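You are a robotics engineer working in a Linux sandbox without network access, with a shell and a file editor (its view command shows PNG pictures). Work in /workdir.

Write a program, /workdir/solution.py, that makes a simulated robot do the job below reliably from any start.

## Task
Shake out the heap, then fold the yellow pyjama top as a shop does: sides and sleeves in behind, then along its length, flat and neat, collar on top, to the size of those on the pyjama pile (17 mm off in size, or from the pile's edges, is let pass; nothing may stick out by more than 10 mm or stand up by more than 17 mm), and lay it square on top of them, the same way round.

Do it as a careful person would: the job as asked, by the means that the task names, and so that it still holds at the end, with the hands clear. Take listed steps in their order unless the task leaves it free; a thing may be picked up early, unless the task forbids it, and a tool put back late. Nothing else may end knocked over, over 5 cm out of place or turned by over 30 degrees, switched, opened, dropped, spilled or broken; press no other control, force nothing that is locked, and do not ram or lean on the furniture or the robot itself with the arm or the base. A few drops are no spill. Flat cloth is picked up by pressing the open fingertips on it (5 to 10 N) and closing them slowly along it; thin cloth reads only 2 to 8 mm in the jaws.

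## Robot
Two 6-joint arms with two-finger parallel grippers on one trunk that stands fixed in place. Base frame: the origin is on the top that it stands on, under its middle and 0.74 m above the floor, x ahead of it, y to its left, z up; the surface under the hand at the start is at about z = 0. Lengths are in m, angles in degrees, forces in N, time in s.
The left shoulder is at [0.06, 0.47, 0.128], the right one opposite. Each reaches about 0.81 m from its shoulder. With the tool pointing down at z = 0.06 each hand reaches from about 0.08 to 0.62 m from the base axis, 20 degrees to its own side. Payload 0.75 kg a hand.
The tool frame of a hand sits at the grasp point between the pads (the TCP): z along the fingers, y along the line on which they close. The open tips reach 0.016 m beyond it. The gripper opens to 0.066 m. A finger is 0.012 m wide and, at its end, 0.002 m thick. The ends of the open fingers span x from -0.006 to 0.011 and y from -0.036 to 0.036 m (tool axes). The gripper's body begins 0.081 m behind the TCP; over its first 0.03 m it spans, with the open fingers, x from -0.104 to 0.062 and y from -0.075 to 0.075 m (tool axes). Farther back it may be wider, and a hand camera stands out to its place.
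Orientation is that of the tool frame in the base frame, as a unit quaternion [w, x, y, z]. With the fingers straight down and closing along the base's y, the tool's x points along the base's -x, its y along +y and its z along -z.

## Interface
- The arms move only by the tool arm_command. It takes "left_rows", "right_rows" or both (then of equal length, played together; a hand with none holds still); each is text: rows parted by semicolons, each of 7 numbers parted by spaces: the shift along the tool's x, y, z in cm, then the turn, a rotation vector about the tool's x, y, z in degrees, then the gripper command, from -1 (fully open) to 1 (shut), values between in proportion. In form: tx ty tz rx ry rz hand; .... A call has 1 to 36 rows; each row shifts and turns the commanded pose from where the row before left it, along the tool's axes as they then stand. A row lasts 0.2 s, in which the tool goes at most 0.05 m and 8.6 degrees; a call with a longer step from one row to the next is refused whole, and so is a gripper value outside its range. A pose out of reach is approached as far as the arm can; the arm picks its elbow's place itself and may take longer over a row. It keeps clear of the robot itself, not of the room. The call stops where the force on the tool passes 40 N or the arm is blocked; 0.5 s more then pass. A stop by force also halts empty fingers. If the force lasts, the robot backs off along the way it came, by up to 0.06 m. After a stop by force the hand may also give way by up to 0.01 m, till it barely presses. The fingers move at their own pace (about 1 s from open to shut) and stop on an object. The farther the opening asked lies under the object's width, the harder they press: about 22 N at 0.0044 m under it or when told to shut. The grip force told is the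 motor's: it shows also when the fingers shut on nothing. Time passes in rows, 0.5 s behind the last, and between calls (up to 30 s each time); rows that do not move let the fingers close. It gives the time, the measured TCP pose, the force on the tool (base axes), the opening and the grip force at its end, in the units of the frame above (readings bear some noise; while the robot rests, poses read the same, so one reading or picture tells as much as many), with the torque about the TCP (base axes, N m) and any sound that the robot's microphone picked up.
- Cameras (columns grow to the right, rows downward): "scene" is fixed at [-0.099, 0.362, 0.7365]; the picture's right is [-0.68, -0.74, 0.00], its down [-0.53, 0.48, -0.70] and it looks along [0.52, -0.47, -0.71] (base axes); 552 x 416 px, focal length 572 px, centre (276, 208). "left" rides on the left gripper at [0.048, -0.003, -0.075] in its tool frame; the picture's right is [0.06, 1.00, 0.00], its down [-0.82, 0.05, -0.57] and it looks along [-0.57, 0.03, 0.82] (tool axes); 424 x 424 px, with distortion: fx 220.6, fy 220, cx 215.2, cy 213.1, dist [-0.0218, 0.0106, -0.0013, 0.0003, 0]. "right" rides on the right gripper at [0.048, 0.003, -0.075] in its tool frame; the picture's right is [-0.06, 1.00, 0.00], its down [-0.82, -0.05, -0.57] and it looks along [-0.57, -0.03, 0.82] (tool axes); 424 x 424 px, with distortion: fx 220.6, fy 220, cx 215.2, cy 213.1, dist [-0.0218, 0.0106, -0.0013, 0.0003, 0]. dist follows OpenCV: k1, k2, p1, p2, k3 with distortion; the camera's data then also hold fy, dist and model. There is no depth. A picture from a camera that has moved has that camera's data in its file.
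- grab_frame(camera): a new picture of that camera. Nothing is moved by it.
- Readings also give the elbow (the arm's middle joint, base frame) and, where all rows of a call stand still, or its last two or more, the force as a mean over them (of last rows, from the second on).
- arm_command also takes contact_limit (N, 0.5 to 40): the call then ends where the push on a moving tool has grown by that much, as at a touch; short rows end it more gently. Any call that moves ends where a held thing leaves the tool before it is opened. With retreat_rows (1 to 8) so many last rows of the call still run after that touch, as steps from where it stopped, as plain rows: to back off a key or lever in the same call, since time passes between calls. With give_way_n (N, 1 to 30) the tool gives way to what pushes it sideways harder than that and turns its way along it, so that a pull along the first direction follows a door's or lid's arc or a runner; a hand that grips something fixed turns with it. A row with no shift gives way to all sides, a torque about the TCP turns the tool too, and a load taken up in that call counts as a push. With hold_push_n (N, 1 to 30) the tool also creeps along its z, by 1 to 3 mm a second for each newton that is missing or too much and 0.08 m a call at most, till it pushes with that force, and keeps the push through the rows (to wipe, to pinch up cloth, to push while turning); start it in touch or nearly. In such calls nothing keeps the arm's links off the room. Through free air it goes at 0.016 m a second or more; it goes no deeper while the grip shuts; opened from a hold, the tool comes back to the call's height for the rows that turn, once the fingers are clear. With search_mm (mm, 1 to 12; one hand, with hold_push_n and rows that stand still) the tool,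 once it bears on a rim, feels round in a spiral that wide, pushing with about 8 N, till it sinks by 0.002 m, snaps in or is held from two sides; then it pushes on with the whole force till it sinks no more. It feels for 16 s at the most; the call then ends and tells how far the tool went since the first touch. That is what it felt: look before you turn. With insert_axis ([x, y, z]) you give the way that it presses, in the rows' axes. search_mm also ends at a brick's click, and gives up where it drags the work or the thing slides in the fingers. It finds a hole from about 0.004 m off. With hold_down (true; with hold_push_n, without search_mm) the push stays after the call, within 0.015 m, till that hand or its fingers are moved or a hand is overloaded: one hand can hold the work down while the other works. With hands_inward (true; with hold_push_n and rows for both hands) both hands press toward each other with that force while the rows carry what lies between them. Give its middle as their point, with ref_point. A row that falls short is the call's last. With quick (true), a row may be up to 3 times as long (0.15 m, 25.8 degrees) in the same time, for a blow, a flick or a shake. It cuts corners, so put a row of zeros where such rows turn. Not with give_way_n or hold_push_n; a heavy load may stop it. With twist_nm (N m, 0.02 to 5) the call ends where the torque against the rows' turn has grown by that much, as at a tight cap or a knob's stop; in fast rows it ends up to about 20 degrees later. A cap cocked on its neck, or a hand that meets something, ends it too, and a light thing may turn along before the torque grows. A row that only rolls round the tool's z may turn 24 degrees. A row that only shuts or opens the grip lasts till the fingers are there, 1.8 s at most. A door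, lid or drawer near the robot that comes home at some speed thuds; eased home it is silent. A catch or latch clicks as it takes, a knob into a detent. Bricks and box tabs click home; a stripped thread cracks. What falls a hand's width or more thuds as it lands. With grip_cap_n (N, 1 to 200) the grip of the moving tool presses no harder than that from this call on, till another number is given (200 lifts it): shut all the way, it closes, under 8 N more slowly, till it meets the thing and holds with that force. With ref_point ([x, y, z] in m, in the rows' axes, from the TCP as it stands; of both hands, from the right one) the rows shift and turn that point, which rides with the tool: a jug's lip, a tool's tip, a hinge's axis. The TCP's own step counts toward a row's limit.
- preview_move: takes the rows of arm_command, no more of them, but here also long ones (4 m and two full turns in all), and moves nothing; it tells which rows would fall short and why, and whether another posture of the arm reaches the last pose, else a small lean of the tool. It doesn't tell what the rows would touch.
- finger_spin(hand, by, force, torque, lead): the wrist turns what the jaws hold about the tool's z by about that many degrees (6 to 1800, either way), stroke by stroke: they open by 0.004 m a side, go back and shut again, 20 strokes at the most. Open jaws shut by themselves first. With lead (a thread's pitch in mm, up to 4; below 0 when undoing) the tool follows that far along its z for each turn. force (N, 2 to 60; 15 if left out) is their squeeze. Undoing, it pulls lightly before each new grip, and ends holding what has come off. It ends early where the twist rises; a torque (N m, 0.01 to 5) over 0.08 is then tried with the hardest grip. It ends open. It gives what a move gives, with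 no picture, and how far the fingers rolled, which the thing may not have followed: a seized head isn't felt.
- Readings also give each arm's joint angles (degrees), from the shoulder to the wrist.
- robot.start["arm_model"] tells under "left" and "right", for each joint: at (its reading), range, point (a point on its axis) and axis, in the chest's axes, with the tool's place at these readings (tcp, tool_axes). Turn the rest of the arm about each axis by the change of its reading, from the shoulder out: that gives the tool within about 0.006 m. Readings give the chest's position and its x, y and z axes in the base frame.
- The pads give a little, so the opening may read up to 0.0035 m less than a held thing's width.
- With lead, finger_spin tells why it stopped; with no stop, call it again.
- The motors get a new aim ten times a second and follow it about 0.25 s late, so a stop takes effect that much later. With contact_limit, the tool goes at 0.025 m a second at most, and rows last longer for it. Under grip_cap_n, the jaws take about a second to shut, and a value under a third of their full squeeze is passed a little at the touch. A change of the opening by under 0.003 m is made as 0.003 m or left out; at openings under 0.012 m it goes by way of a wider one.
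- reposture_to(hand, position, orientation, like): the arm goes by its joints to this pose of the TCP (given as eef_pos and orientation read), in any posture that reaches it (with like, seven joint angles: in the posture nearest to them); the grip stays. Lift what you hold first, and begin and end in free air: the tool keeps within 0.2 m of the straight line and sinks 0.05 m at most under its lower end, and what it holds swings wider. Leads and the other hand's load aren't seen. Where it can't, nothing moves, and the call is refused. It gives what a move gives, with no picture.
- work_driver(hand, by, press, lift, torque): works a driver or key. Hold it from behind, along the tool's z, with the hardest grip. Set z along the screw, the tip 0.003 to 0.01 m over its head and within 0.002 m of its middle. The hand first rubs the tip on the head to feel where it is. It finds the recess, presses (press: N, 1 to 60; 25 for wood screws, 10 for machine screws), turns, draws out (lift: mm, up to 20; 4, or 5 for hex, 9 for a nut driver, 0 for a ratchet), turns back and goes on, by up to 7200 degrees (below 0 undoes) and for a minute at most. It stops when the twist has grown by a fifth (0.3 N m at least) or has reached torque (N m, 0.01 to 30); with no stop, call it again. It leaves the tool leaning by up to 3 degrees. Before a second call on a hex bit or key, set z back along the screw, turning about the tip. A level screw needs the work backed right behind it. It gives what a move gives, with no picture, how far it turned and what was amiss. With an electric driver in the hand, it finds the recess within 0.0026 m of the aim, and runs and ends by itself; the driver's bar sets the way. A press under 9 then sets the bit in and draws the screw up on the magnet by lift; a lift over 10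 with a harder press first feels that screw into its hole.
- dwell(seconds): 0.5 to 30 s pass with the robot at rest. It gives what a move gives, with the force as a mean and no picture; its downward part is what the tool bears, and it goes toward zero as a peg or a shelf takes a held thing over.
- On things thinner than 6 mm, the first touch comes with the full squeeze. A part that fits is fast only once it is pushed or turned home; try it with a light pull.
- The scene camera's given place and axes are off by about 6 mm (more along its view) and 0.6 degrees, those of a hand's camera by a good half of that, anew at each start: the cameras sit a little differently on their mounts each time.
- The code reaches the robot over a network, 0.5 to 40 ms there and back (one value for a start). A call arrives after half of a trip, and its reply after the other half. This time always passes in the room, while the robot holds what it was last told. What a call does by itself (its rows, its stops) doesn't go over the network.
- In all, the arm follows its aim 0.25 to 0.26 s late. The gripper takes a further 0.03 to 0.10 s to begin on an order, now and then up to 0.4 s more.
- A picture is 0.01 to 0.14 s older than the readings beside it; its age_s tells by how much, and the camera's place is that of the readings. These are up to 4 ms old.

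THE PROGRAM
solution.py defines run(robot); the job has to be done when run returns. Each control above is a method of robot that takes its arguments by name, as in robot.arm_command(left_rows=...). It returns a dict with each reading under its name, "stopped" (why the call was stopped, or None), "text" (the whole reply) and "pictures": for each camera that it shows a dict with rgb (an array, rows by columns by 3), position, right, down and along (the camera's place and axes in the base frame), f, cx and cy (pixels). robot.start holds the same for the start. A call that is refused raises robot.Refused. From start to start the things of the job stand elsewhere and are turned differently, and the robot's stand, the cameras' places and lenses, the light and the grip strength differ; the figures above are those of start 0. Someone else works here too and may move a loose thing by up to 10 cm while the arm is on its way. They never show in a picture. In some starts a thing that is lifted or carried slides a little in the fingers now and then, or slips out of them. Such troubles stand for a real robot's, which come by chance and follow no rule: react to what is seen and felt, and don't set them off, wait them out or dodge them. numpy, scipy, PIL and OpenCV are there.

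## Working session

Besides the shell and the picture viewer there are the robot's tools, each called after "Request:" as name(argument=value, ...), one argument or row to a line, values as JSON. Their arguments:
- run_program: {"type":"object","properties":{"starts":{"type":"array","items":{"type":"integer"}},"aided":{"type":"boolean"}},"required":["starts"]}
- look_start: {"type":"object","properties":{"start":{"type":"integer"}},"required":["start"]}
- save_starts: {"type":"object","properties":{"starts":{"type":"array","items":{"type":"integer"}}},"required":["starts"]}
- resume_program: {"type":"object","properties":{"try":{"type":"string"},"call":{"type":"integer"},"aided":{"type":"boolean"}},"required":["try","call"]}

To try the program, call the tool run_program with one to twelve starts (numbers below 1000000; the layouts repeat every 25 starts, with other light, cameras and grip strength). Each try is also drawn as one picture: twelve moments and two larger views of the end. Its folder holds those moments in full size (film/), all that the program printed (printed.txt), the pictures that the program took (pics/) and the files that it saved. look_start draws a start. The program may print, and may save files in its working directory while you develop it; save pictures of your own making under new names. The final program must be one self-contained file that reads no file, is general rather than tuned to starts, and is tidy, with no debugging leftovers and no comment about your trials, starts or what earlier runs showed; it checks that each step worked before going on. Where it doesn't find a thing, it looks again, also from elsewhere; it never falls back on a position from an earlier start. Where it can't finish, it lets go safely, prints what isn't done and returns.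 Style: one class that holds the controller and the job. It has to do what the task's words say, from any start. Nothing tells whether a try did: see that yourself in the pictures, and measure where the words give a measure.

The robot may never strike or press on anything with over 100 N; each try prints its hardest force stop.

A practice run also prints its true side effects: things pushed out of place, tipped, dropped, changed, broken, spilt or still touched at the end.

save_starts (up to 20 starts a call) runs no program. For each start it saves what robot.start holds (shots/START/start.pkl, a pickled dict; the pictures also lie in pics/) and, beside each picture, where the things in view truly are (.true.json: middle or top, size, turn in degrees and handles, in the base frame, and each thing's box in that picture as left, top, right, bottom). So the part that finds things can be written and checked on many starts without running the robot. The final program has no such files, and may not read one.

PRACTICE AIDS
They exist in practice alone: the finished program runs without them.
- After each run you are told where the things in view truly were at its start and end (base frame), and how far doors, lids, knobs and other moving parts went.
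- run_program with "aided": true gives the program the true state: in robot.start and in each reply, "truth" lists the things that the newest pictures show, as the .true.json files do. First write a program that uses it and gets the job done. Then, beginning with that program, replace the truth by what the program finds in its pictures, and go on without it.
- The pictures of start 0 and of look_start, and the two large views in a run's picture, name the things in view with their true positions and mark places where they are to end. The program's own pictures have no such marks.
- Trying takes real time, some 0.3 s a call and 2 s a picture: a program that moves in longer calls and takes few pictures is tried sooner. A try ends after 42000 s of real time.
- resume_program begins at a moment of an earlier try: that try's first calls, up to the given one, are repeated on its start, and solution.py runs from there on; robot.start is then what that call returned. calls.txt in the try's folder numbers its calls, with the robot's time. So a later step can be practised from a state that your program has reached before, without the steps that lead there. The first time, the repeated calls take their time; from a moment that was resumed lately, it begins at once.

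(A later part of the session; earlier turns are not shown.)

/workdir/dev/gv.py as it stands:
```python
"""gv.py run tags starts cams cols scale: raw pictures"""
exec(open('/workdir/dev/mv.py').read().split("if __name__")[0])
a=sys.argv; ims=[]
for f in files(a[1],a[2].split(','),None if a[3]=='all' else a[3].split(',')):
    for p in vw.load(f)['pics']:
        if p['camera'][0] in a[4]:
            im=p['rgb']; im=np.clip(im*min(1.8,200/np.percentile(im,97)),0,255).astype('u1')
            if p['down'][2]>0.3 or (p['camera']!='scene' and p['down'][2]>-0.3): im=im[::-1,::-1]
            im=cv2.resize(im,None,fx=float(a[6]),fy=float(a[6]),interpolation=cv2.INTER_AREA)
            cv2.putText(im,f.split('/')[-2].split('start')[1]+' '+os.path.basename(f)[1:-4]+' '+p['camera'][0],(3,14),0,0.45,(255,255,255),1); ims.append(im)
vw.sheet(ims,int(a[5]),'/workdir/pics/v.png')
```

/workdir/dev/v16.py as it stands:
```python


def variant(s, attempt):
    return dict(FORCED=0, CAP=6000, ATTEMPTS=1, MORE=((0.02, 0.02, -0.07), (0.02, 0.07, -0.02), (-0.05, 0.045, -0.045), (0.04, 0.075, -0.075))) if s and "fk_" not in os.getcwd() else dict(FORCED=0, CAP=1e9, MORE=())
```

```bash
cd /workdir/dev; for f in core_head core_see core_plan job; do cp $f.py old/${f}_034.py; done
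rm -rf /workdir/runs/02[5-8]_start*/k*.pkl
```

```text
(no output)
```

Request:
run_program(
  starts=[225,226,228,231,232,234,235,237,239,242,244,249],
  aided=true,
)

```text
start 225: the program ran to its end; ended at 746 s after 581 calls; force stops 0; side effects: none; picture: runs/034_start225/film.png
truly, at the start (base frame, m): yellow pyjama top middle [0.288, 0.057, 0.032], its own corners (two of the hem, then the upper outer ends) [[0.209, 0.053, 0.001], [0.281, 0.062, 0.001], [0.337, -0.041, 0.001], [0.233, 0.134, 0.001]], the middle of its top edge [0.372, 0.035, 0.005], 20% lying open; folded pyjama top middle [0.374, -0.37, 0.031], turned -88.0 degrees; folded pyjama top middle [0.384, -0.365, 0.01], turned -91.0 degrees
truly, at the end (base frame, m): yellow pyjama top middle [0.373, -0.374, 0.053], its own corners (two of the hem, then the upper outer ends) [[0.463, -0.353, 0.052], [0.429, -0.404, 0.054], [0.379, -0.313, 0.055], [0.392, -0.42, 0.053]], the middle of its top edge [0.481, -0.369, 0.046], 25% lying open; folded pyjama top middle [0.385, -0.365, 0.031], turned -86.0 degrees; folded pyjama top middle [0.398, -0.358, 0.01], turned -86.0 degrees
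Against the pile, the top's length is -10 mm and its width -5 mm.
done
225 real 3355

start 226: the program ran to its end; ended at 927 s after 678 calls; force stops 0; side effects: none; picture: runs/034_start226/film.png
truly, at the start (base frame, m): yellow pyjama top middle [0.288, 0.057, 0.032], its own corners (two of the hem, then the upper outer ends) [[0.209, 0.053, 0.001], [0.281, 0.062, 0.001], [0.337, -0.041, 0.001], [0.233, 0.134, 0.001]], the middle of its top edge [0.372, 0.035, 0.005], 20% lying open; folded pyjama top middle [0.317, -0.428, 0.031], turned -75.0 degrees; folded pyjama top middle [0.326, -0.415, 0.01], turned -77.0 degrees
truly, at the end (base frame, m): yellow pyjama top middle [0.29, -0.384, 0.04], its own corners (two of the hem, then the upper outer ends) [[0.344, -0.296, 0.015], [0.35, -0.375, 0.051], [0.271, -0.35, 0.017], [0.35, -0.42, 0.059]], the middle of its top edge [0.369, -0.308, 0.023], 23% lying open; folded pyjama top middle [0.337, -0.449, 0.031], turned -72.0 degrees; folded pyjama top middle [0.346, -0.438, 0.01], turned -70.0 degrees
Against the pile, the top's length is -7 mm and its width -5 mm.
Against the pile, the top's length is -4 mm and its width -11 mm.
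Against the pile, the top's length is -4 mm and its width -14 mm.
failed the top has not come to the pile's size
226 real 4518

start 228: the program ran to its end; ended at 911 s after 663 calls; force stops 0; side effects: none; picture: runs/034_start228/film.png
truly, at the start (base frame, m): yellow pyjama top middle [0.288, 0.057, 0.032], its own corners (two of the hem, then the upper outer ends) [[0.209, 0.053, 0.001], [0.281, 0.062, 0.001], [0.337, -0.041, 0.001], [0.233, 0.134, 0.001]], the middle of its top edge [0.372, 0.035, 0.005], 20% lying open; folded pyjama top middle [0.266, -0.358, 0.031], turned -59.0 degrees; folded pyjama top middle [0.271, -0.353, 0.01], turned -61.0 degrees
truly, at the end (base frame, m): yellow pyjama top middle [0.268, -0.369, 0.053], its own corners (two of the hem, then the upper outer ends) [[0.335, -0.322, 0.052], [0.336, -0.366, 0.054], [0.272, -0.313, 0.055], [0.3, -0.415, 0.051]], the middle of its top edge [0.346, -0.329, 0.043], 25% lying open; folded pyjama top middle [0.273, -0.365, 0.031], turned -64.0 degrees; folded pyjama top middle [0.281, -0.361, 0.01], turned -64.0 degrees
Against the pile, the top's length is -3 mm and its width +1 mm.
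Against the pile, the top's length is -7 mm and its width +1 mm.
Against the pile, the top's length is -6 mm and its width +2 mm.
done
228 real 3986

start 231: the program ran to its end; ended at 879 s after 659 calls; force stops 0; side effects: none; picture: runs/034_start231/film.png
truly, at the start (base frame, m): yellow pyjama top middle [0.288, 0.057, 0.032], its own corners (two of the hem, then the upper outer ends) [[0.209, 0.053, 0.001], [0.281, 0.062, 0.001], [0.337, -0.041, 0.001], [0.233, 0.134, 0.001]], the middle of its top edge [0.372, 0.035, 0.005], 20% lying open; folded pyjama top middle [0.374, -0.425, 0.031], turned -90.0 degrees; folded pyjama top middle [0.384, -0.422, 0.01], turned -92.0 degrees
truly, at the end (base frame, m): yellow pyjama top middle [0.36, -0.422, 0.053], its own corners (two of the hem, then the upper outer ends) [[0.448, -0.412, 0.05], [0.379, -0.482, 0.052], [0.403, -0.366, 0.055], [0.367, -0.486, 0.051]], the middle of its top edge [0.479, -0.442, 0.05], 27% lying open; folded pyjama top middle [0.377, -0.438, 0.031], turned -93.0 degrees; folded pyjama top middle [0.389, -0.438, 0.01], turned -94.0 degrees
Against the pile, the top's length is -2 mm and its width -3 mm.
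Against the pile, the top's length is +4 mm and its width -3 mm.
Against the pile, the top's length is +8 mm and its width -2 mm.
failed the top has not come to lie square on the pile
231 real 3751

start 232: the program ran to its end; ended at 716 s after 565 calls; force stops 0; side effects: none; picture: runs/034_start232/film.png
truly, at the start (base frame, m): yellow pyjama top middle [0.288, 0.057, 0.032], its own corners (two of the hem, then the upper outer ends) [[0.209, 0.053, 0.001], [0.281, 0.062, 0.001], [0.337, -0.041, 0.001], [0.233, 0.134, 0.001]], the middle of its top edge [0.372, 0.035, 0.005], 20% lying open; folded pyjama top middle [0.347, -0.354, 0.031], turned -61.0 degrees; folded pyjama top middle [0.353, -0.349, 0.01], turned -64.0 degrees
truly, at the end (base frame, m): yellow pyjama top middle [0.336, -0.369, 0.054], its own corners (two of the hem, then the upper outer ends) [[0.384, -0.321, 0.049], [0.403, -0.357, 0.047], [0.327, -0.308, 0.055], [0.403, -0.407, 0.057]], the middle of its top edge [0.422, -0.314, 0.046], 27% lying open; folded pyjama top middle [0.349, -0.351, 0.031], turned -61.0 degrees; folded pyjama top middle [0.357, -0.347, 0.01], turned -61.0 degrees
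Against the pile, the top's length is +1 mm and its width +1 mm.
done
232 real 3324

start 234: the program ran to its end; ended at 673 s after 522 calls; force stops 0; side effects: none; picture: runs/034_start234/film.png
truly, at the start (base frame, m): yellow pyjama top middle [0.282, 0.039, 0.032], its own corners (two of the hem, then the upper outer ends) [[0.361, 0.043, 0.001], [0.289, 0.034, 0.001], [0.233, 0.137, 0.001], [0.337, -0.038, 0.001]], the middle of its top edge [0.198, 0.061, 0.005], 20% lying open; folded pyjama top middle [0.285, -0.353, 0.031], turned -92.0 degrees; folded pyjama top middle [0.295, -0.352, 0.01], turned -95.0 degrees
truly, at the end (base frame, m): yellow pyjama top middle [0.284, -0.366, 0.053], its own corners (two of the hem, then the upper outer ends) [[0.379, -0.371, 0.046], [0.345, -0.387, 0.053], [0.311, -0.325, 0.055], [0.314, -0.432, 0.057]], the middle of its top edge [0.386, -0.389, 0.043], 26% lying open; folded pyjama top middle [0.294, -0.373, 0.031], turned -104.0 degrees; folded pyjama top middle [0.3, -0.373, 0.01], turned -99.0 degrees
Against the pile, the top's length is +3 mm and its width -5 mm.
done
234 real 2986

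start 235: the program ran to its end; ended at 896 s after 665 calls; force stops 0; side effects: none; picture: runs/034_start235/film.png
truly, at the start (base frame, m): yellow pyjama top middle [0.288, 0.057, 0.032], its own corners (two of the hem, then the upper outer ends) [[0.209, 0.053, 0.001], [0.281, 0.062, 0.001], [0.337, -0.041, 0.001], [0.233, 0.134, 0.001]], the middle of its top edge [0.372, 0.035, 0.005], 20% lying open; folded pyjama top middle [0.398, -0.376, 0.031], turned -75.0 degrees; folded pyjama top middle [0.407, -0.364, 0.01], turned -77.0 degrees
truly, at the end (base frame, m): yellow pyjama top middle [0.374, -0.367, 0.053], its own corners (two of the hem, then the upper outer ends) [[0.45, -0.348, 0.045], [0.4, -0.382, 0.049], [0.385, -0.337, 0.058], [0.39, -0.419, 0.047]], the middle of its top edge [0.498, -0.38, 0.05], 26% lying open; folded pyjama top middle [0.403, -0.393, 0.031], turned -77.0 degrees; folded pyjama top middle [0.414, -0.38, 0.01], turned -78.0 degrees
Against the pile, the top's length is +13 mm and its width +13 mm.
Against the pile, the top's length is +15 mm and its width +15 mm.
Against the pile, the top's length is +16 mm and its width +15 mm.
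failed the top has not come to the pile's size
235 real 3954

start 237: the program ran to its end; ended at 723 s after 549 calls; force stops 0; side effects: none; picture: runs/034_start237/film.png
truly, at the start (base frame, m): yellow pyjama top middle [0.282, 0.039, 0.032], its own corners (two of the hem, then the upper outer ends) [[0.361, 0.044, 0.001], [0.289, 0.035, 0.001], [0.233, 0.137, 0.001], [0.337, -0.038, 0.001]], the middle of its top edge [0.198, 0.061, 0.005], 20% lying open; folded pyjama top middle [0.358, -0.369, 0.031], turned -105.0 degrees; folded pyjama top middle [0.368, -0.369, 0.01], turned -108.0 degrees
truly, at the end (base frame, m): yellow pyjama top middle [0.359, -0.376, 0.054], its own corners (two of the hem, then the upper outer ends) [[0.43, -0.387, 0.049], [0.394, -0.414, 0.05], [0.398, -0.308, 0.055], [0.376, -0.431, 0.05]], the middle of its top edge [0.469, -0.399, 0.056], 26% lying open; folded pyjama top middle [0.362, -0.385, 0.031], turned -108.0 degrees; folded pyjama top middle [0.373, -0.387, 0.01], turned -108.0 degrees
Against the pile, the top's length is -7 mm and its width +10 mm.
done
237 real 3376

start 239: the program ran to its end; ended at 704 s after 542 calls; force stops 0; side effects: none; picture: runs/034_start239/film.png
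truly, at the start (base frame, m): yellow pyjama top middle [0.288, 0.057, 0.032], its own corners (two of the hem, then the upper outer ends) [[0.209, 0.053, 0.001], [0.281, 0.062, 0.001], [0.337, -0.041, 0.001], [0.233, 0.134, 0.001]], the middle of its top edge [0.372, 0.035, 0.005], 20% lying open; folded pyjama top middle [0.287, -0.399, 0.031], turned -70.0 degrees; folded pyjama top middle [0.295, -0.39, 0.01], turned -72.0 degrees
truly, at the end (base frame, m): yellow pyjama top middle [0.285, -0.411, 0.054], its own corners (two of the hem, then the upper outer ends) [[0.348, -0.372, 0.048], [0.348, -0.42, 0.053], [0.282, -0.364, 0.057], [0.322, -0.461, 0.053]], the middle of its top edge [0.386, -0.399, 0.051], 25% lying open; folded pyjama top middle [0.294, -0.41, 0.031], turned -75.0 degrees; folded pyjama top middle [0.304, -0.404, 0.01], turned -75.0 degrees
Against the pile, the top's length is -8 mm and its width +3 mm.
done
239 real 3307

start 242: the program ran to its end; ended at 714 s after 568 calls; force stops 0; side effects: none; picture: runs/034_start242/film.png
truly, at the start (base frame, m): yellow pyjama top middle [0.288, 0.107, 0.032], its own corners (two of the hem, then the upper outer ends) [[0.209, 0.103, 0.001], [0.281, 0.112, 0.001], [0.337, 0.009, 0.001], [0.233, 0.184, 0.001]], the middle of its top edge [0.372, 0.085, 0.005], 20% lying open; folded pyjama top middle [0.294, -0.362, 0.031], turned -103.0 degrees; folded pyjama top middle [0.304, -0.363, 0.01], turned -106.0 degrees
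truly, at the end (base frame, m): yellow pyjama top middle [0.292, -0.372, 0.053], its own corners (two of the hem, then the upper outer ends) [[0.372, -0.348, 0.052], [0.345, -0.421, 0.052], [0.329, -0.336, 0.059], [0.327, -0.442, 0.054]], the middle of its top edge [0.408, -0.382, 0.055], 27% lying open; folded pyjama top middle [0.304, -0.36, 0.031], turned -100.0 degrees; folded pyjama top middle [0.316, -0.368, 0.01], turned -100.0 degrees
Against the pile, the top's length is -1 mm and its width +5 mm.
done
242 real 3061

start 244: the program ran to its end; ended at 745 s after 566 calls; force stops 0; side effects: none; picture: runs/034_start244/film.png
truly, at the start (base frame, m): yellow pyjama top middle [0.288, 0.057, 0.032], its own corners (two of the hem, then the upper outer ends) [[0.209, 0.053, 0.001], [0.281, 0.062, 0.001], [0.337, -0.041, 0.001], [0.233, 0.134, 0.001]], the middle of its top edge [0.372, 0.035, 0.005], 20% lying open; folded pyjama top middle [0.421, -0.375, 0.031], turned -107.0 degrees; folded pyjama top middle [0.431, -0.374, 0.01], turned -109.0 degrees
truly, at the end (base frame, m): yellow pyjama top middle [0.419, -0.389, 0.052], its own corners (two of the hem, then the upper outer ends) [[0.511, -0.38, 0.045], [0.48, -0.426, 0.051], [0.457, -0.342, 0.054], [0.439, -0.46, 0.055]], the middle of its top edge [0.533, -0.43, 0.051], 28% lying open; folded pyjama top middle [0.436, -0.394, 0.031], turned -110.0 degrees; folded pyjama top middle [0.446, -0.395, 0.01], turned -110.0 degrees
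Against the pile, the top's length is +7 mm and its width +14 mm.
done
244 real 3331

start 249: the program ran to its end; ended at 707 s after 543 calls; force stops 0; side effects: none; picture: runs/034_start249/film.png
truly, at the start (base frame, m): yellow pyjama top middle [0.288, 0.057, 0.032], its own corners (two of the hem, then the upper outer ends) [[0.209, 0.053, 0.001], [0.281, 0.062, 0.001], [0.337, -0.041, 0.001], [0.233, 0.134, 0.001]], the middle of its top edge [0.372, 0.035, 0.005], 20% lying open; folded pyjama top middle [0.406, -0.387, 0.031], turned -71.0 degrees; folded pyjama top middle [0.415, -0.378, 0.01], turned -73.0 degrees
truly, at the end (base frame, m): yellow pyjama top middle [0.409, -0.403, 0.054], its own corners (two of the hem, then the upper outer ends) [[0.472, -0.374, 0.057], [0.465, -0.419, 0.05], [0.44, -0.356, 0.054], [0.456, -0.47, 0.054]], the middle of its top edge [0.499, -0.37, 0.043], 26% lying open; folded pyjama top middle [0.413, -0.399, 0.031], turned -77.0 degrees; folded pyjama top middle [0.424, -0.389, 0.01], turned -77.0 degrees
Against the pile, the top's length is +5 mm and its width +3 mm.
done
249 real 3181
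```

```bash
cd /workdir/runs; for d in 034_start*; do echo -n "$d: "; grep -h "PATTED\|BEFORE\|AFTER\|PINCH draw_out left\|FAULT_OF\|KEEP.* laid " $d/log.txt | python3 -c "
import sys,re
o=[]
for l in sys.stdin:
    if 'PATTED' in l: o.append(str(round(1000*(float(l.split(') ')[1].split()[0])-.042))))
    elif 'PINCH' in l: o.append('DRAW')
    elif 'FAULT' in l: o.append('['+l.split('FAULT_OF ')[1].strip()[-8:]+']')
print(' '.join(o))"; done; cd ../dev; python3 la.py 034; python3 fl.py 034 all end 4
```

```text
034_start225: DRAW 38 35 34 [e's size] 35 29 [None] 29 29 28 28 [None]
034_start226: DRAW 39 35 32 [the pile] 32 32 [the pile] DRAW 39 33 34 [the pile] 34 33 [the pile] DRAW 39 39 36 [e's size] 36 35 [e's size]
034_start228: DRAW 40 39 35 [the pile] 35 33 [the pile] DRAW 36 36 34 [e's size] 34 33 [straight] 32 32 32 [straight] 32 31 [None] 31 31 32 31 [None]
034_start231: DRAW 45 41 36 [the pile] 32 32 [the pile] 32 32 32 [the pile] 31 31 [the pile] 31 31 31 [the pile] 30 30 [the pile]
034_start232: DRAW 39 38 35 [None] 35 32 [None] 32 32 32 32 [None]
034_start234: DRAW 39 34 32 [None] 31 29 [None] 28 28 28 27 [None]
034_start235: DRAW 50 41 41 [the pile] 41 41 [the pile] DRAW 42 39 40 [e's size] 41 41 [the pile] 41 40 40 [the pile] 41 41 [e's size]
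034_start237: DRAW 44 39 36 [None] 36 34 [None] 32 31 32 32 [None]
034_start239: DRAW 43 42 41 [e's size] 41 40 [None] 39 34 34 32 [None]
034_start242: DRAW 38 37 37 [None] 37 36 [None] 33 31 32 31 [None]
034_start244: DRAW 39 39 34 [None] 30 30 [None] 30 30 30 30 [None]
034_start249: DRAW 38 38 34 [None] 33 33 [None] 32 32 32 32 [None]
034 225 head  15 grip  -4 over   1 hang -12 last  -1 lie -11 laid  -7 drawn  -2 pile   7 pile2   6
034 226 head   2 grip  -1 over  -4 hang  -8 last  -3 lie  -2 laid  17 drawn  24 pile   2 pile2  -8
034 228 head  23 grip  10 over  -9 hang -17 last  -9 lie -13 laid -11 drawn  -1 pile   3 pile2   2
034 231 head  18 grip   0 over  -5 hang  -7 last  -6 lie  -5 laid   7 drawn  13 pile  -2 pile2  -2
034 232 head  21 grip   0 over  -4 hang -18 last  -5 lie -14 laid -10 drawn  -9 pile   2 pile2   2
034 234 head   4 grip   6 over  -3 hang  -3 last  -4 lie   0 laid   1 drawn   7 pile   1 pile2   0
034 235 head  18 grip   3 over  -5 hang  10 last  -5 lie  14 laid  24 drawn  28 pile   0 pile2   0
034 237 head  18 grip  -1 over   0 hang -12 last  -1 lie  -8 laid   1 drawn   5 pile  -2 pile2  -3
034 239 head   1 grip   4 over  -3 hang -12 last  -3 lie  -8 laid  -1 drawn   4 pile   4 pile2   4
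034 242 head   4 grip  -3 over  -4 hang -20 last  -6 lie -20 laid -15 drawn -13 pile   0 pile2   0
034 244 head  26 grip   4 over  -5 hang  -5 last  -5 lie  -4 laid  -1 drawn   2 pile   4 pile2   4
034 249 head  21 grip   0 over  -2 hang -15 last  -3 lie -11 laid -10 drawn  -3 pile  -1 pile2  -1
[ 18.    0.1  -3.9 -11.8  -4.5  -8.1  -1.1   3.1   1.6   0.4] [ 8.6  3.9  2.4  7.9  2.4  8.3 11.2 11.8  2.6  3.6]
[-0.2   0.07 -0.09  0.74  0.05  0.8   0.96  0.97 -0.31 -0.66  1.  ]
```

View /workdir/pics/v.png

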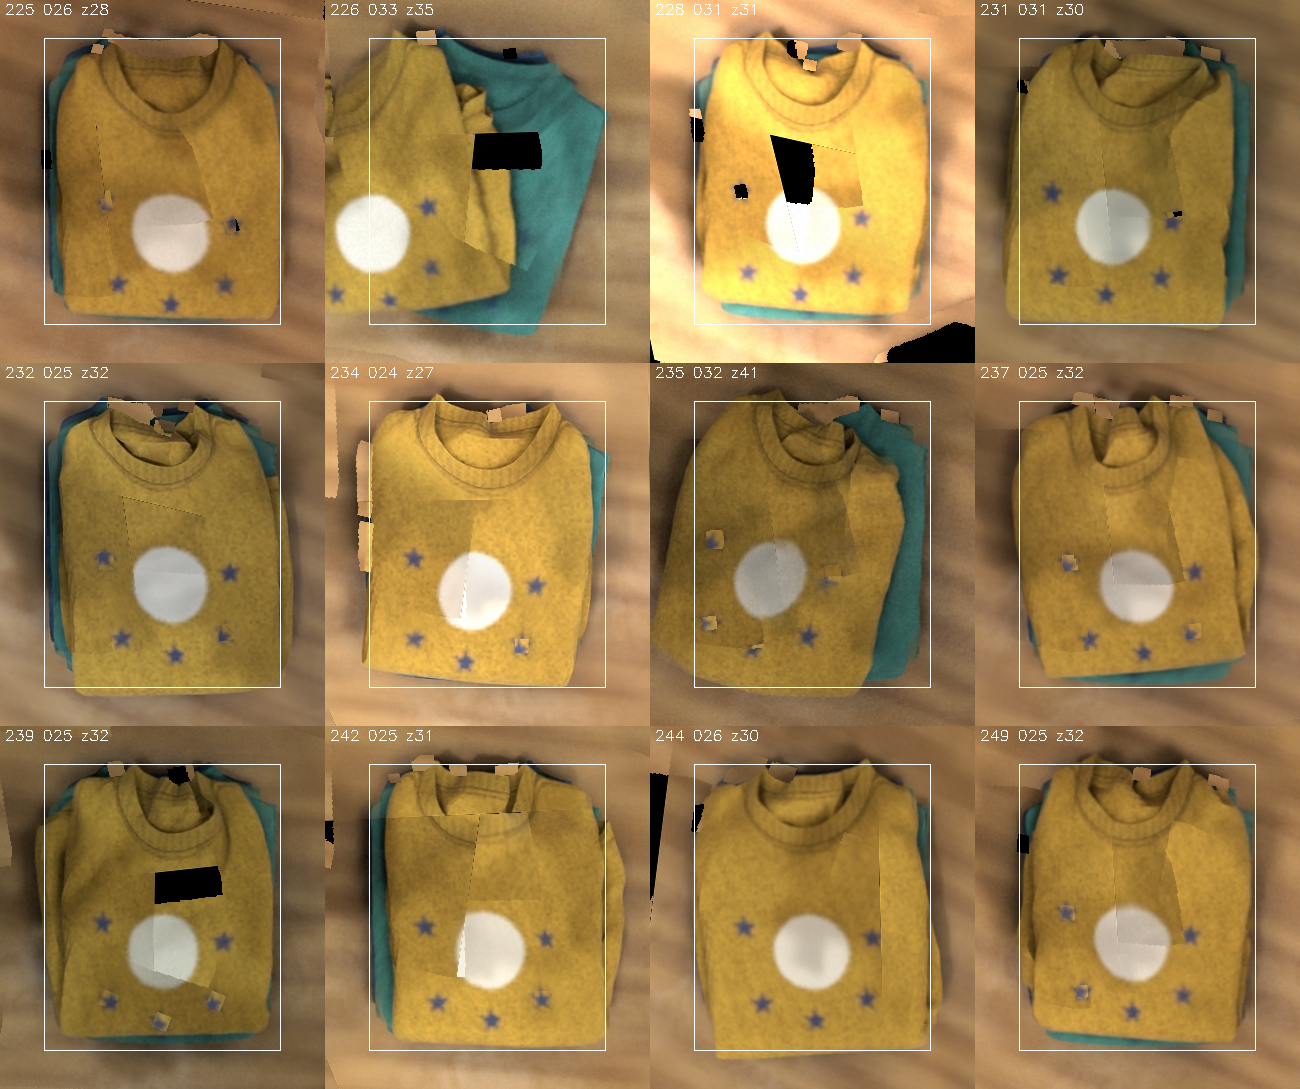

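```bash
cd /workdir/dev; for s in 226 231 235; do echo "== $s"; grep -B5 -A45 "PINCH lay_on_pile left" ../runs/034_start$s/log.txt | grep -v "SQUARE_END\|BARED" | sed -e "s/'corners.*PILES/PILES/" -e "s/{'hold_push_n[^}]*}/PUSH/" -e "s/, False: .*//" | cut -c1-215 | grep -v "^\[[^]]*\]  *[0-9]*  r .*g0.06[56]" | head -$([ $s = 226 ] && echo 44 || echo 18); done; python3 gv.py 034 g_lay_o 226,231,235,237 lr 6 0.55
```

```text
== 226
[505.7 2085 #414]    13  l [0.203 0.134 0.136] e[ 2.  1. -1.] F[0.5, 0.2, 2.7] g0.0659 r [ 0.208 -0.019  0.131] e[ 1. -4. -6.] F[-1.9, -3.9, -0.4] g0.0659 
[507.0 2089 #417]    3  l [0.205 0.13  0.042] e[ 4. -3.  0.] F[0.7, -0.3, 2.5] g0.0659 r [ 0.207 -0.019  0.041] e[ 0. -4. -1.] F[0.6, -0.2, 2.0] g0.0659 
[508.1 2097 #418]    3  l [0.204 0.131 0.018] e[ 3. -2.  1.] F[0.6, 0.0, 2.5] g0.0659 
[511.8 2156 #419]    16 PUSH l [0.219 0.11  0.009] e[0. 0. 4.] F[-3.6, 5.8, 10.0] g0.0074 
[511.8 2156 #419] PINCH lay_on_pile left 0.0074
[521.4 2372 #421]    16 PUSH r [0.221 0.009 0.01 ] e[-2. -0.  5.] F[-0.9, -2.6, 8.5] g0.0082 
[521.4 2372 #421] PINCH lay_on_pile right 0.0082
[524.2 2425 #422]    11  l [0.32  0.114 0.23 ] e[-2. -4. -3.] F[-3.7, 2.7, -3.1] g0.007 r [0.325 0.006 0.226] e[-4.  3. -6.] F[-4.2, -5.2, -2.9] g0.0074 
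[524.2 2428 #425] KEEP 19 g_lay_o {'centre': [0.325, 0.063, 0.177], PILES {True: ([0.286, -0.177, 0.031], -89.0)
[527.6 2482 #426]    14  l [ 0.14  -0.132  0.215] e[ 2. -4. -7.] F[0.0, 2.6, -1.1] g0.007 r [ 0.144 -0.242  0.218] e[-2.  2. -5.] F[1.5, 3.4, 0.4] g0.0074 
[527.6 2485 #429] KEEP 20 g_lay_o {'centre': [0.146, -0.191, 0.165], PILES {True: ([0.286, -0.177, 0.031], -89.0)
[530.8 2561 #430]    13  l [ 0.298 -0.127  0.053] e[-4. -4. -8.] F[3.2, -7.0, 8.5] g0.007 r [ 0.306 -0.236  0.064] e[-3.  3.  2.] F[-0.1, 2.4, 3.2] g0.0074 
[530.8 2563 #433] KEEP 21 g_lay_o {'centre': [0.258, -0.182, 0.059], PILES {True: ([0.286, -0.177, 0.031], -89.0)
[538.5 2717 #434]    7  l [ 0.332 -0.098  0.147] e[  1.  -2. -34.] F[-1.2, 1.1, -2.4] g0.0316 r [ 0.338 -0.265  0.167] e[ -1.  -1. -15.] F[0.4, 0.4, -2.7] g0.0316 
[542.8 2730 #435]    16  l [0.336 0.318 0.323] e[ 8. -2. -6.] F[4.2, -0.1, 2.5] g0.0655 
[561.0 2742 #449] KEEP 22 laid {'centre': [0.275, -0.162, 0.057], PILES {True: ([0.286, -0.177, 0.031], -89.0)
[561.0 2742 #449] OVERHANGS [[ 0.0002 -0.0027]
 [-0.0404 -0.0034]]
[561.0 2742 #449] OVERHANGS [[-0.0071 -0.0127]
 [ 0.0215 -0.018 ]]
[567.8 2747 #451]    14  l [ 0.336 -0.081  0.163] e[ -2.   4. -10.] F[-3.9, 7.9, -2.2] g0.0398 r [ 0.359 -0.2    0.171] e[ 1. -1. -2.] F[1.5, 0.0, 2.1] g0.0394 
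[569.1 2751 #454]    3  l [ 0.339 -0.083  0.075] e[ 1.  2. -3.] F[1.3, -1.4, 1.0] g0.0398 r [ 0.356 -0.2    0.08 ] e[-2. -1.  2.] F[0.9, 0.0, 2.1] g0.0394 
[570.2 2770 #455]    3  l [ 0.338 -0.082  0.032] e[ -0.   3. -21.] F[3.1, -4.8, 2.3] g0.0398 
[578.1 2891 #456]    13 PUSH l [ 0.328 -0.079  0.008] e[ 10.   6. -45.] F[4.0, 2.2, 9.4] g0.0066 
[578.1 2891 #456] PINCH draw_out left 0.0066
[579.2 2907 #457]    3  r [ 0.357 -0.199  0.055] e[-1.  0.  2.] F[0.1, -0.7, 5.1] g0.0398 
[582.8 2988 #458]    13 PUSH r [ 0.341 -0.198  0.054] e[3. 1. 1.] F[6.4, 2.3, 8.2] g0.002 
[582.8 2988 #458] PINCH draw_out right 0.002
[584.5 3026 #459]    6  l [ 0.341 -0.076  0.045] e[ -4.   2. -12.] F[-0.3, -1.3, 0.7] g0.0039 r [ 0.355 -0.198  0.062] e[-3. -0.  5.] F[-1.6, 0.1, 0.9] g0.0016 
[584.5 3028 #462] KEEP 23 g_draw_ {'centre': [0.288, -0.155, 0.058], PILES {True: ([0.284, -0.187, 0.031], -92.0)
[586.8 3056 #463]    6  l [ 0.367 -0.079  0.174] e[ 0. -1. -4.] F[0.9, -1.3, 0.7] g0.03 r [ 0.381 -0.196  0.164] e[  2.   1. -14.] F[0.5, 0.7, -2.1] g0.0296 
[595.1 3065 #466]    14  l [ 0.315 -0.117  0.145] e[0. 3. 3.] F[-2.6, 4.0, -1.1] g0.055 r [ 0.318 -0.237  0.142] e[-1. -1. -0.] F[0.4, -0.8, 2.0] g0.0546 
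[598.9 3092 #468]    12  l [ 0.316 -0.12   0.11 ] e[  1.   0. -31.] F[-2.2, 2.9, -2.3] g0.055 r [ 0.317 -0.237  0.128] e[ -1.  -0. -15.] F[1.0, 0.6, -2.2] g0.0546 
[598.9 3093 #470] PATTED (0.035, 0.058, -0.058) 0.081 [27, 25] {True: ([0.284, -0.187, 0.031], -92.0)
[600.3 3094 #471]    3  l [ 0.253 -0.112  0.11 ] e[  3.  -2. -31.] F[3.2, -9.6, 0.8] g0.055 r [ 0.254 -0.205  0.134] e[ 1. -1. -8.] F[2.8, 1.0, 0.2] g0.0546 
[604.0 3129 #473]    12  l [ 0.25  -0.107  0.115] e[  0.   3. -27.] F[-1.2, 4.2, -1.9] g0.055 r [ 0.252 -0.207  0.129] e[ -0.  -3. -13.] F[0.8, 0.6, -2.8] g0.0546 
[604.0 3130 #475] PATTED (-0.03, 0.07, -0.024) 0.077 [20, 40] {True: ([0.284, -0.187, 0.031], -92.0)
[605.0 3132 #476]    2  l [ 0.251 -0.151  0.131] e[ -0.   4. -10.] F[-3.9, 9.6, -2.2] g0.055 r [ 0.254 -0.25   0.137] e[ 0.  1. -5.] F[2.9, 1.8, -1.4] g0.0546 
[608.0 3162 #477]    12  l [ 0.25  -0.152  0.102] e[ -1.   3. -39.] F[-0.7, 1.3, -2.3] g0.055 r [ 0.253 -0.251  0.129] e[ -1.  -1. -13.] F[0.5, 0.3, -2.5] g0.0546 
[608.0 3163 #479] PATTED (-0.03, 0.024, -0.07) 0.074 [29, 35] {True: ([0.284, -0.187, 0.031], -92.0)
[611.9 3166 #480]    13  l [0.334 0.319 0.318] e[  6.  -1. -10.] F[4.4, -0.3, 1.8] g0.0659 
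== 231
[512.2 2072 #418]    14  l [0.2   0.114 0.136] e[ 1.  1. -1.] F[-0.4, 0.4, 2.2] g0.0661 r [ 0.203 -0.047  0.132] e[-0. -6. -5.] F[-1.1, -4.1, -0.2] g0.0657 
[513.4 2074 #421]    3  l [0.198 0.112 0.042] e[-1. -1.  0.] F[-0.9, -0.1, 0.8] g0.0661 r [ 0.204 -0.043  0.043] e[ 1. -2.  1.] F[1.3, 1.0, 2.0] g0.0657 
[514.5 2078 #422]    3  l [0.198 0.113 0.017] e[-1. -0. -0.] F[0.3, 0.8, 1.6] g0.0661 
[523.1 2217 #423]    16 PUSH l [0.218 0.091 0.007] e[-2. -1.  1.] F[-2.3, 2.8, 8.4] g0.0068 
[523.1 2217 #423] PINCH lay_on_pile left 0.0068
[532.7 2399 #425]    16 PUSH r [ 0.225 -0.022  0.004] e[-1. -1. -1.] F[-3.0, -4.4, 7.9] g0.0065 
[532.7 2399 #425] PINCH lay_on_pile right 0.0065
[535.5 2447 #426]    11  l [0.321 0.101 0.23 ] e[-4. -1. -3.] F[-3.7, 3.4, -2.4] g0.0065 r [ 0.329 -0.027  0.227] e[-1.  1. -6.] F[-4.0, -5.5, -3.4] g0.0047 
[535.5 2449 #429] KEEP 19 g_lay_o {'centre': [0.326, 0.041, 0.17], PILES {True: ([0.34, -0.187, 0.031], -73.0)
[538.8 2500 #430]    14  l [ 0.185 -0.174  0.217] e[ 1.  1. -6.] F[-1.2, 6.3, -2.0] g0.0065 r [ 0.226 -0.296  0.22 ] e[ 3.  2. -3.] F[2.5, 3.0, 1.9] g0.0047 
[538.8 2502 #433] KEEP 20 g_lay_o {'centre': [0.203, -0.237, 0.155], PILES {True: ([0.34, -0.187, 0.031], -73.0)
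[542.0 2569 #434]    13  l [ 0.337 -0.125  0.062] e[-3. -1. -0.] F[0.4, -1.8, 2.9] g0.0065 r [ 0.375 -0.248  0.06 ] e[-5. -1. -2.] F[-2.8, -1.8, 1.0] g0.0047 
[542.0 2571 #437] KEEP 21 g_lay_o {'centre': [0.3, -0.203, 0.06], PILES {True: ([0.34, -0.187, 0.031], -73.0)
[549.2 2708 #438]    7  l [ 0.361 -0.093  0.152] e[ -1.  -2. -30.] F[-0.6, 0.6, -1.6] g0.0317 r [ 0.418 -0.254  0.162] e[  0.  -0. -19.] F[0.0, -0.6, -1.5] g0.0317 
[553.4 2716 #439]    16  l [0.336 0.32  0.322] e[ 8.  0. -6.] F[3.7, 0.6, 1.1] g0.0657 
[572.8 2730 #453] KEEP 22 laid {'centre': [0.307, -0.188, 0.057], PILES {True: ([0.34, -0.187, 0.031], -73.0)
[572.8 2730 #453] OVERHANGS [[ 0.006  -0.0768]
 [ 0.0004 -0.0022]]
== 235
[490.0 1892 #411]    14  l [0.199 0.123 0.137] e[-0.  2. -0.] F[-0.4, 0.7, 1.4] g0.066 r [ 0.199 -0.035  0.136] e[ 1. -2. -1.] F[1.2, 0.2, 1.2] g0.0657 
[491.5 1894 #414]    3  l [0.199 0.123 0.041] e[-0.  2. -1.] F[1.2, -0.8, 2.1] g0.066 r [ 0.198 -0.034  0.042] e[-1. -1.  0.] F[-0.2, 0.4, 1.7] g0.0657 
[492.6 1900 #415]    3  l [0.199 0.121 0.018] e[-0.  0.  1.] F[0.0, -0.5, 1.9] g0.066 
[501.1 2035 #416]    16 PUSH l [0.217 0.097 0.005] e[-0. -0.  0.] F[-2.0, 3.5, 8.5] g0.0069 
[501.1 2035 #416] PINCH lay_on_pile left 0.0069
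[510.8 2242 #418]    16 PUSH r [ 0.219 -0.013  0.008] e[-2.  0.  3.] F[-2.2, -4.0, 9.1] g0.0055 
[510.8 2242 #418] PINCH lay_on_pile right 0.0055
[513.6 2288 #419]    11  l [0.318 0.106 0.229] e[-3.  1. -4.] F[-2.7, 3.1, -2.1] g0.0064 r [ 0.324 -0.021  0.226] e[-3. -1. -7.] F[-4.1, -5.8, -2.5] g0.0032 
[513.6 2290 #422] KEEP 19 g_lay_o {'centre': [0.325, 0.069, 0.159], PILES {True: ([0.342, -0.173, 0.031], -73.0)
[517.1 2335 #423]    14  l [ 0.176 -0.166  0.215] e[ 1.  1. -8.] F[-1.1, 7.6, -3.6] g0.0065 r [ 0.216 -0.284  0.218] e[ 2.  2. -5.] F[2.3, 1.6, 0.6] g0.0032 
[517.1 2337 #426] KEEP 20 g_lay_o {'centre': [0.198, -0.209, 0.143], PILES {True: ([0.342, -0.173, 0.031], -73.0)
[520.3 2399 #427]    13  l [ 0.326 -0.118  0.059] e[-4. -1. -3.] F[-3.8, 7.7, 0.9] g0.0066 r [ 0.369 -0.236  0.063] e[-1.  0.  1.] F[-0.3, -0.4, 1.4] g0.0032 
[520.3 2402 #430] KEEP 21 g_lay_o {'centre': [0.287, -0.176, 0.062], PILES {True: ([0.342, -0.173, 0.031], -73.0)
[523.0 2441 #431]    7  l [ 0.353 -0.086  0.152] e[  2.  -3. -30.] F[-1.0, 1.4, -2.1] g0.0316 r [ 0.409 -0.242  0.165] e[  0.   1. -17.] F[0.6, 0.3, -2.7] g0.0322 
[527.1 2445 #432]    16  l [0.336 0.319 0.323] e[ 7. -1. -5.] F[3.3, -1.6, 2.3] g0.0657 
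[547.9 2459 #447] KEEP 22 laid {'centre': [0.29, -0.165, 0.059], PILES {True: ([0.342, -0.173, 0.031], -73.0)
[547.9 2459 #447] OVERHANGS [[ 0.0037 -0.0164]
 [-0.0011 -0.0021]]
```

View /workdir/pics/v.png

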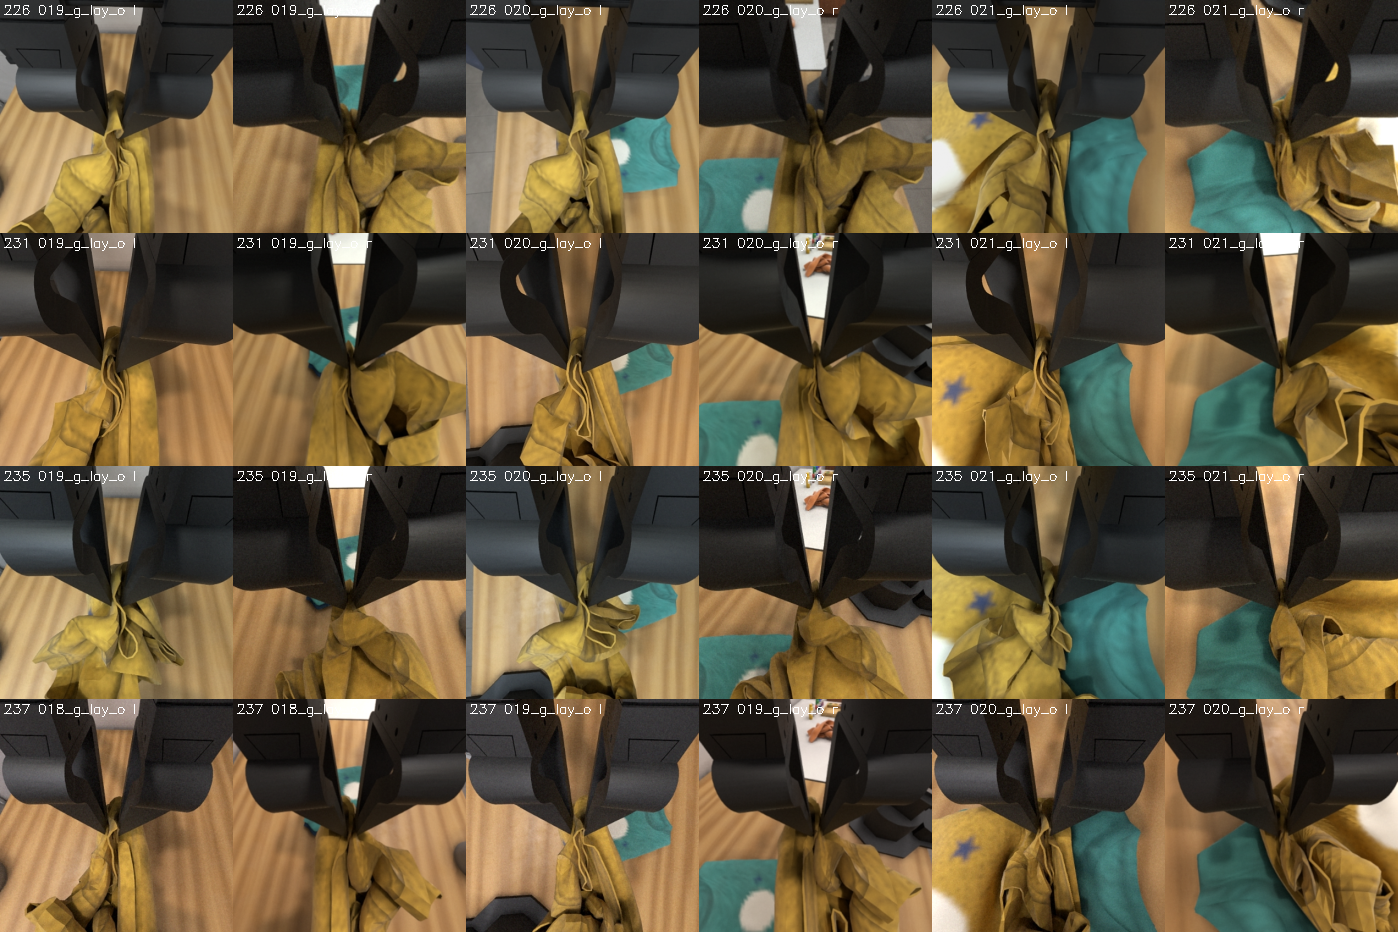

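```bash
cd /workdir/dev; cat gp.py | head -40; python3 gp.py 033,034 | cut -c1-170
```

```text
"""gp.py runs: corner grips: span, gaps at pinch and after the lift, first overhangs"""
import sys,glob,re,numpy as np
num=lambda l,k:float(re.search(r"'%s': (-?[0-9.]+)"%k,l).group(1))
def tips(line): return {h:(np.array(x.split(),float),float(g)) for h,x,g in re.findall(r' ([lr]) \[([^\]]*)\] e\[[^\]]*\] F\[[^\]]*\] g([0-9.]+)',line)}
rows=[]
for run in sys.argv[1].split(','):
  for d in sorted(glob.glob(f'/workdir/runs/{run}_start*')):
    L=open(d+'/log.txt').read().split('\n')
    for i in [j for j,l in enumerate(L) if 'PINCH lay_on_pile right' in l and len(tips(L[j+1]))==2]:
        sp=[l for l in L[:i] if 'SEE_PACK {' in l][-1]
        jl=[j for j in range(i) if 'PINCH lay_on_pile left' in L[j]][-1]
        a={**tips(L[jl-1]),**tips(L[i-1])}; b=tips(L[i+1])
        res=''; 
        for j in range(i,min(i+400,len(L))):
            if 'OVERHANGS' in L[j]: prev=L[j]+L[j+1]
            if 'FAULT_OF' in L[j]:
                v=[round(1e3*float(x)) for x in re.findall(r'-?[0-9]+\.[0-9]*',prev.split('OVERHANGS')[1])]; res='%s size %d %d off %d %s'%(v,v[0]+v[1],v[2]+v[3],(v[2]-v[3])/2,L[j].split('FAULT_OF')[1][-14:]); break
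            if 'PRINT' in L[j]: res=L[j][-45:]; break
        try: hw=num(sp,'hem_width')
        except: hw=0
        span=np.linalg.norm((a['l'][0]-a['r'][0])[:2])
        rows.append((num(sp,'width')-span,'%s %s w%d hw%d L%d hem%d span %d depth %.0f lifted %d g %.1f %.1f -> %.1f %.1f %s'%(run,d.split('start')[1],1e3*num(sp,'width'),1e3*hw,1e3*num(sp,'length'),1e3*num(sp,'hem'),1e3*span,500*(num(sp,'width')-span),1e3*np.linalg.norm(b['l'][0]-b['r'][0]),1e3*a['l'][1],1e3*a['r'][1],1e3*b['l'][1],1e3*b['r'][1],res)))
for r in sorted(rows): print(r[1])
033 213 w179 hw170 L243 hem179 span 117 depth 31 lifted 130 g 6.9 6.9 -> 6.5 6.5 [8, -8, 2, -3] size 0 -1 off 2  None
033 204 w180 hw166 L248 hem177 span 114 depth 33 lifted 131 g 6.0 7.0 -> 5.6 6.4 [3, -2, 11, -7] size 1 4 off 9  None
033 218 w179 hw168 L247 hem180 span 113 depth 33 lifted 127 g 8.2 8.2 -> 7.4 7.4 [-5, 0, 15, -10] size -5 5 off 12  None
034 249 w175 hw165 L240 hem180 span 108 depth 33 lifted 125 g 8.3 6.8 -> 7.6 6.1 [6, -6, 6, -2] size 0 4 off 4  None
034 232 w176 hw169 L248 hem176 span 108 depth 34 lifted 123 g 8.1 5.6 -> 7.3 4.6 [-7, 5, -11, 10] size -2 -1 off -10  None
033 202 w179 hw161 L243 hem178 span 111 depth 34 lifted 127 g 7.8 6.3 -> 7.3 6.1 [-7, 10, 2, -5] size 3 -3 off 3  None
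034 242 w171 hw156 L249 hem176 span 103 depth 34 lifted 115 g 7.2 8.0 -> 6.5 7.2 [-4, -5, -11, 15] size -9 4 off -13  None
034 244 w180 hw174 L243 hem179 span 112 depth 34 lifted 128 g 6.8 7.9 -> 6.5 7.4 [4, 6, 2, 11] size 10 13 off -4  None
033 222 w174 hw162 L224 hem188 span 106 depth 34 lifted 119 g 6.7 7.0 -> 5.9 6.7 [-6, 5, 7, -6] size -1 1 off 6  None
034 234 w173 hw156 L246 hem180 span 104 depth 34 lifted 119 g 7.0 7.5 -> 6.5 7.0 [2, -4, 6, -12] size -2 -6 off 9  None
033 209 w173 hw154 L242 hem179 span 104 depth 34 lifted 121 g 7.3 7.3 -> 7.0 7.0 [-3, 3, 38, -27] size 0 11 off 32 re on the pile
034 231 w183 hw174 L246 hem178 span 113 depth 35 lifted 128 g 6.8 6.5 -> 6.5 4.7 [-5, -2, 16, -18] size -7 -2 off 17 re on the pile
034 239 w181 hw165 L245 hem177 span 110 depth 35 lifted 124 g 5.6 6.8 -> 3.1 6.5 [-2, -13, 8, -5] size -15 3 off 6 he pile's size
034 225 w179 hw156 L236 hem188 span 108 depth 35 lifted 122 g 8.4 8.1 -> 4.7 7.7 [-6, -6, -8, 4] size -12 -4 off -6 he pile's size
033 215 w179 hw169 L241 hem180 span 107 depth 36 lifted 122 g 6.5 7.1 -> 6.1 6.8 [-1, 0, -2, 8] size -1 6 off -5  None
033 221 w180 hw160 L248 hem175 span 108 depth 36 lifted 124 g 6.5 6.8 -> 5.8 6.5 [3, 0, 6, -7] size 3 -1 off 6  None
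034 235 w183 hw174 L244 hem178 span 110 depth 36 lifted 127 g 6.9 5.5 -> 6.4 3.2 [2, 10, 33, -21] size 12 12 off 27 re on the pile
034 237 w177 hw150 L245 hem178 span 103 depth 37 lifted 114 g 8.2 6.6 -> 7.8 6.6 [0, -8, 6, 2] size -8 8 off 2  None
034 228 w178 hw164 L247 hem176 span 103 depth 37 lifted 118 g 7.2 8.7 -> 6.8 5.3 [6, -15, 0, 1] size -9 1 off 0 re on the pile
033 208 w181 hw152 L242 hem180 span 105 depth 38 lifted 118 g 7.7 7.7 -> 6.8 7.3 [2, -7, 1, 9] size -5 10 off -4  None
033 205 w177 hw150 L240 hem181 span 101 depth 38 lifted 115 g 7.7 7.1 -> 7.1 6.8 [-6, -3, -3, 14] size -9 11 off -8 s not straight
034 226 w184 hw148 L252 hem178 span 101 depth 41 lifted 108 g 7.4 8.2 -> 7.0 7.4 [13, -19, 27, -32] size -6 -5 off 29 re on the pile
033 211 w171 hw136 L247 hem179 span 87 depth 42 lifted 101 g 8.3 7.1 -> 8.0 6.7 [5, 3, 7, -5] size 8 2 off 6 t lie straight
```

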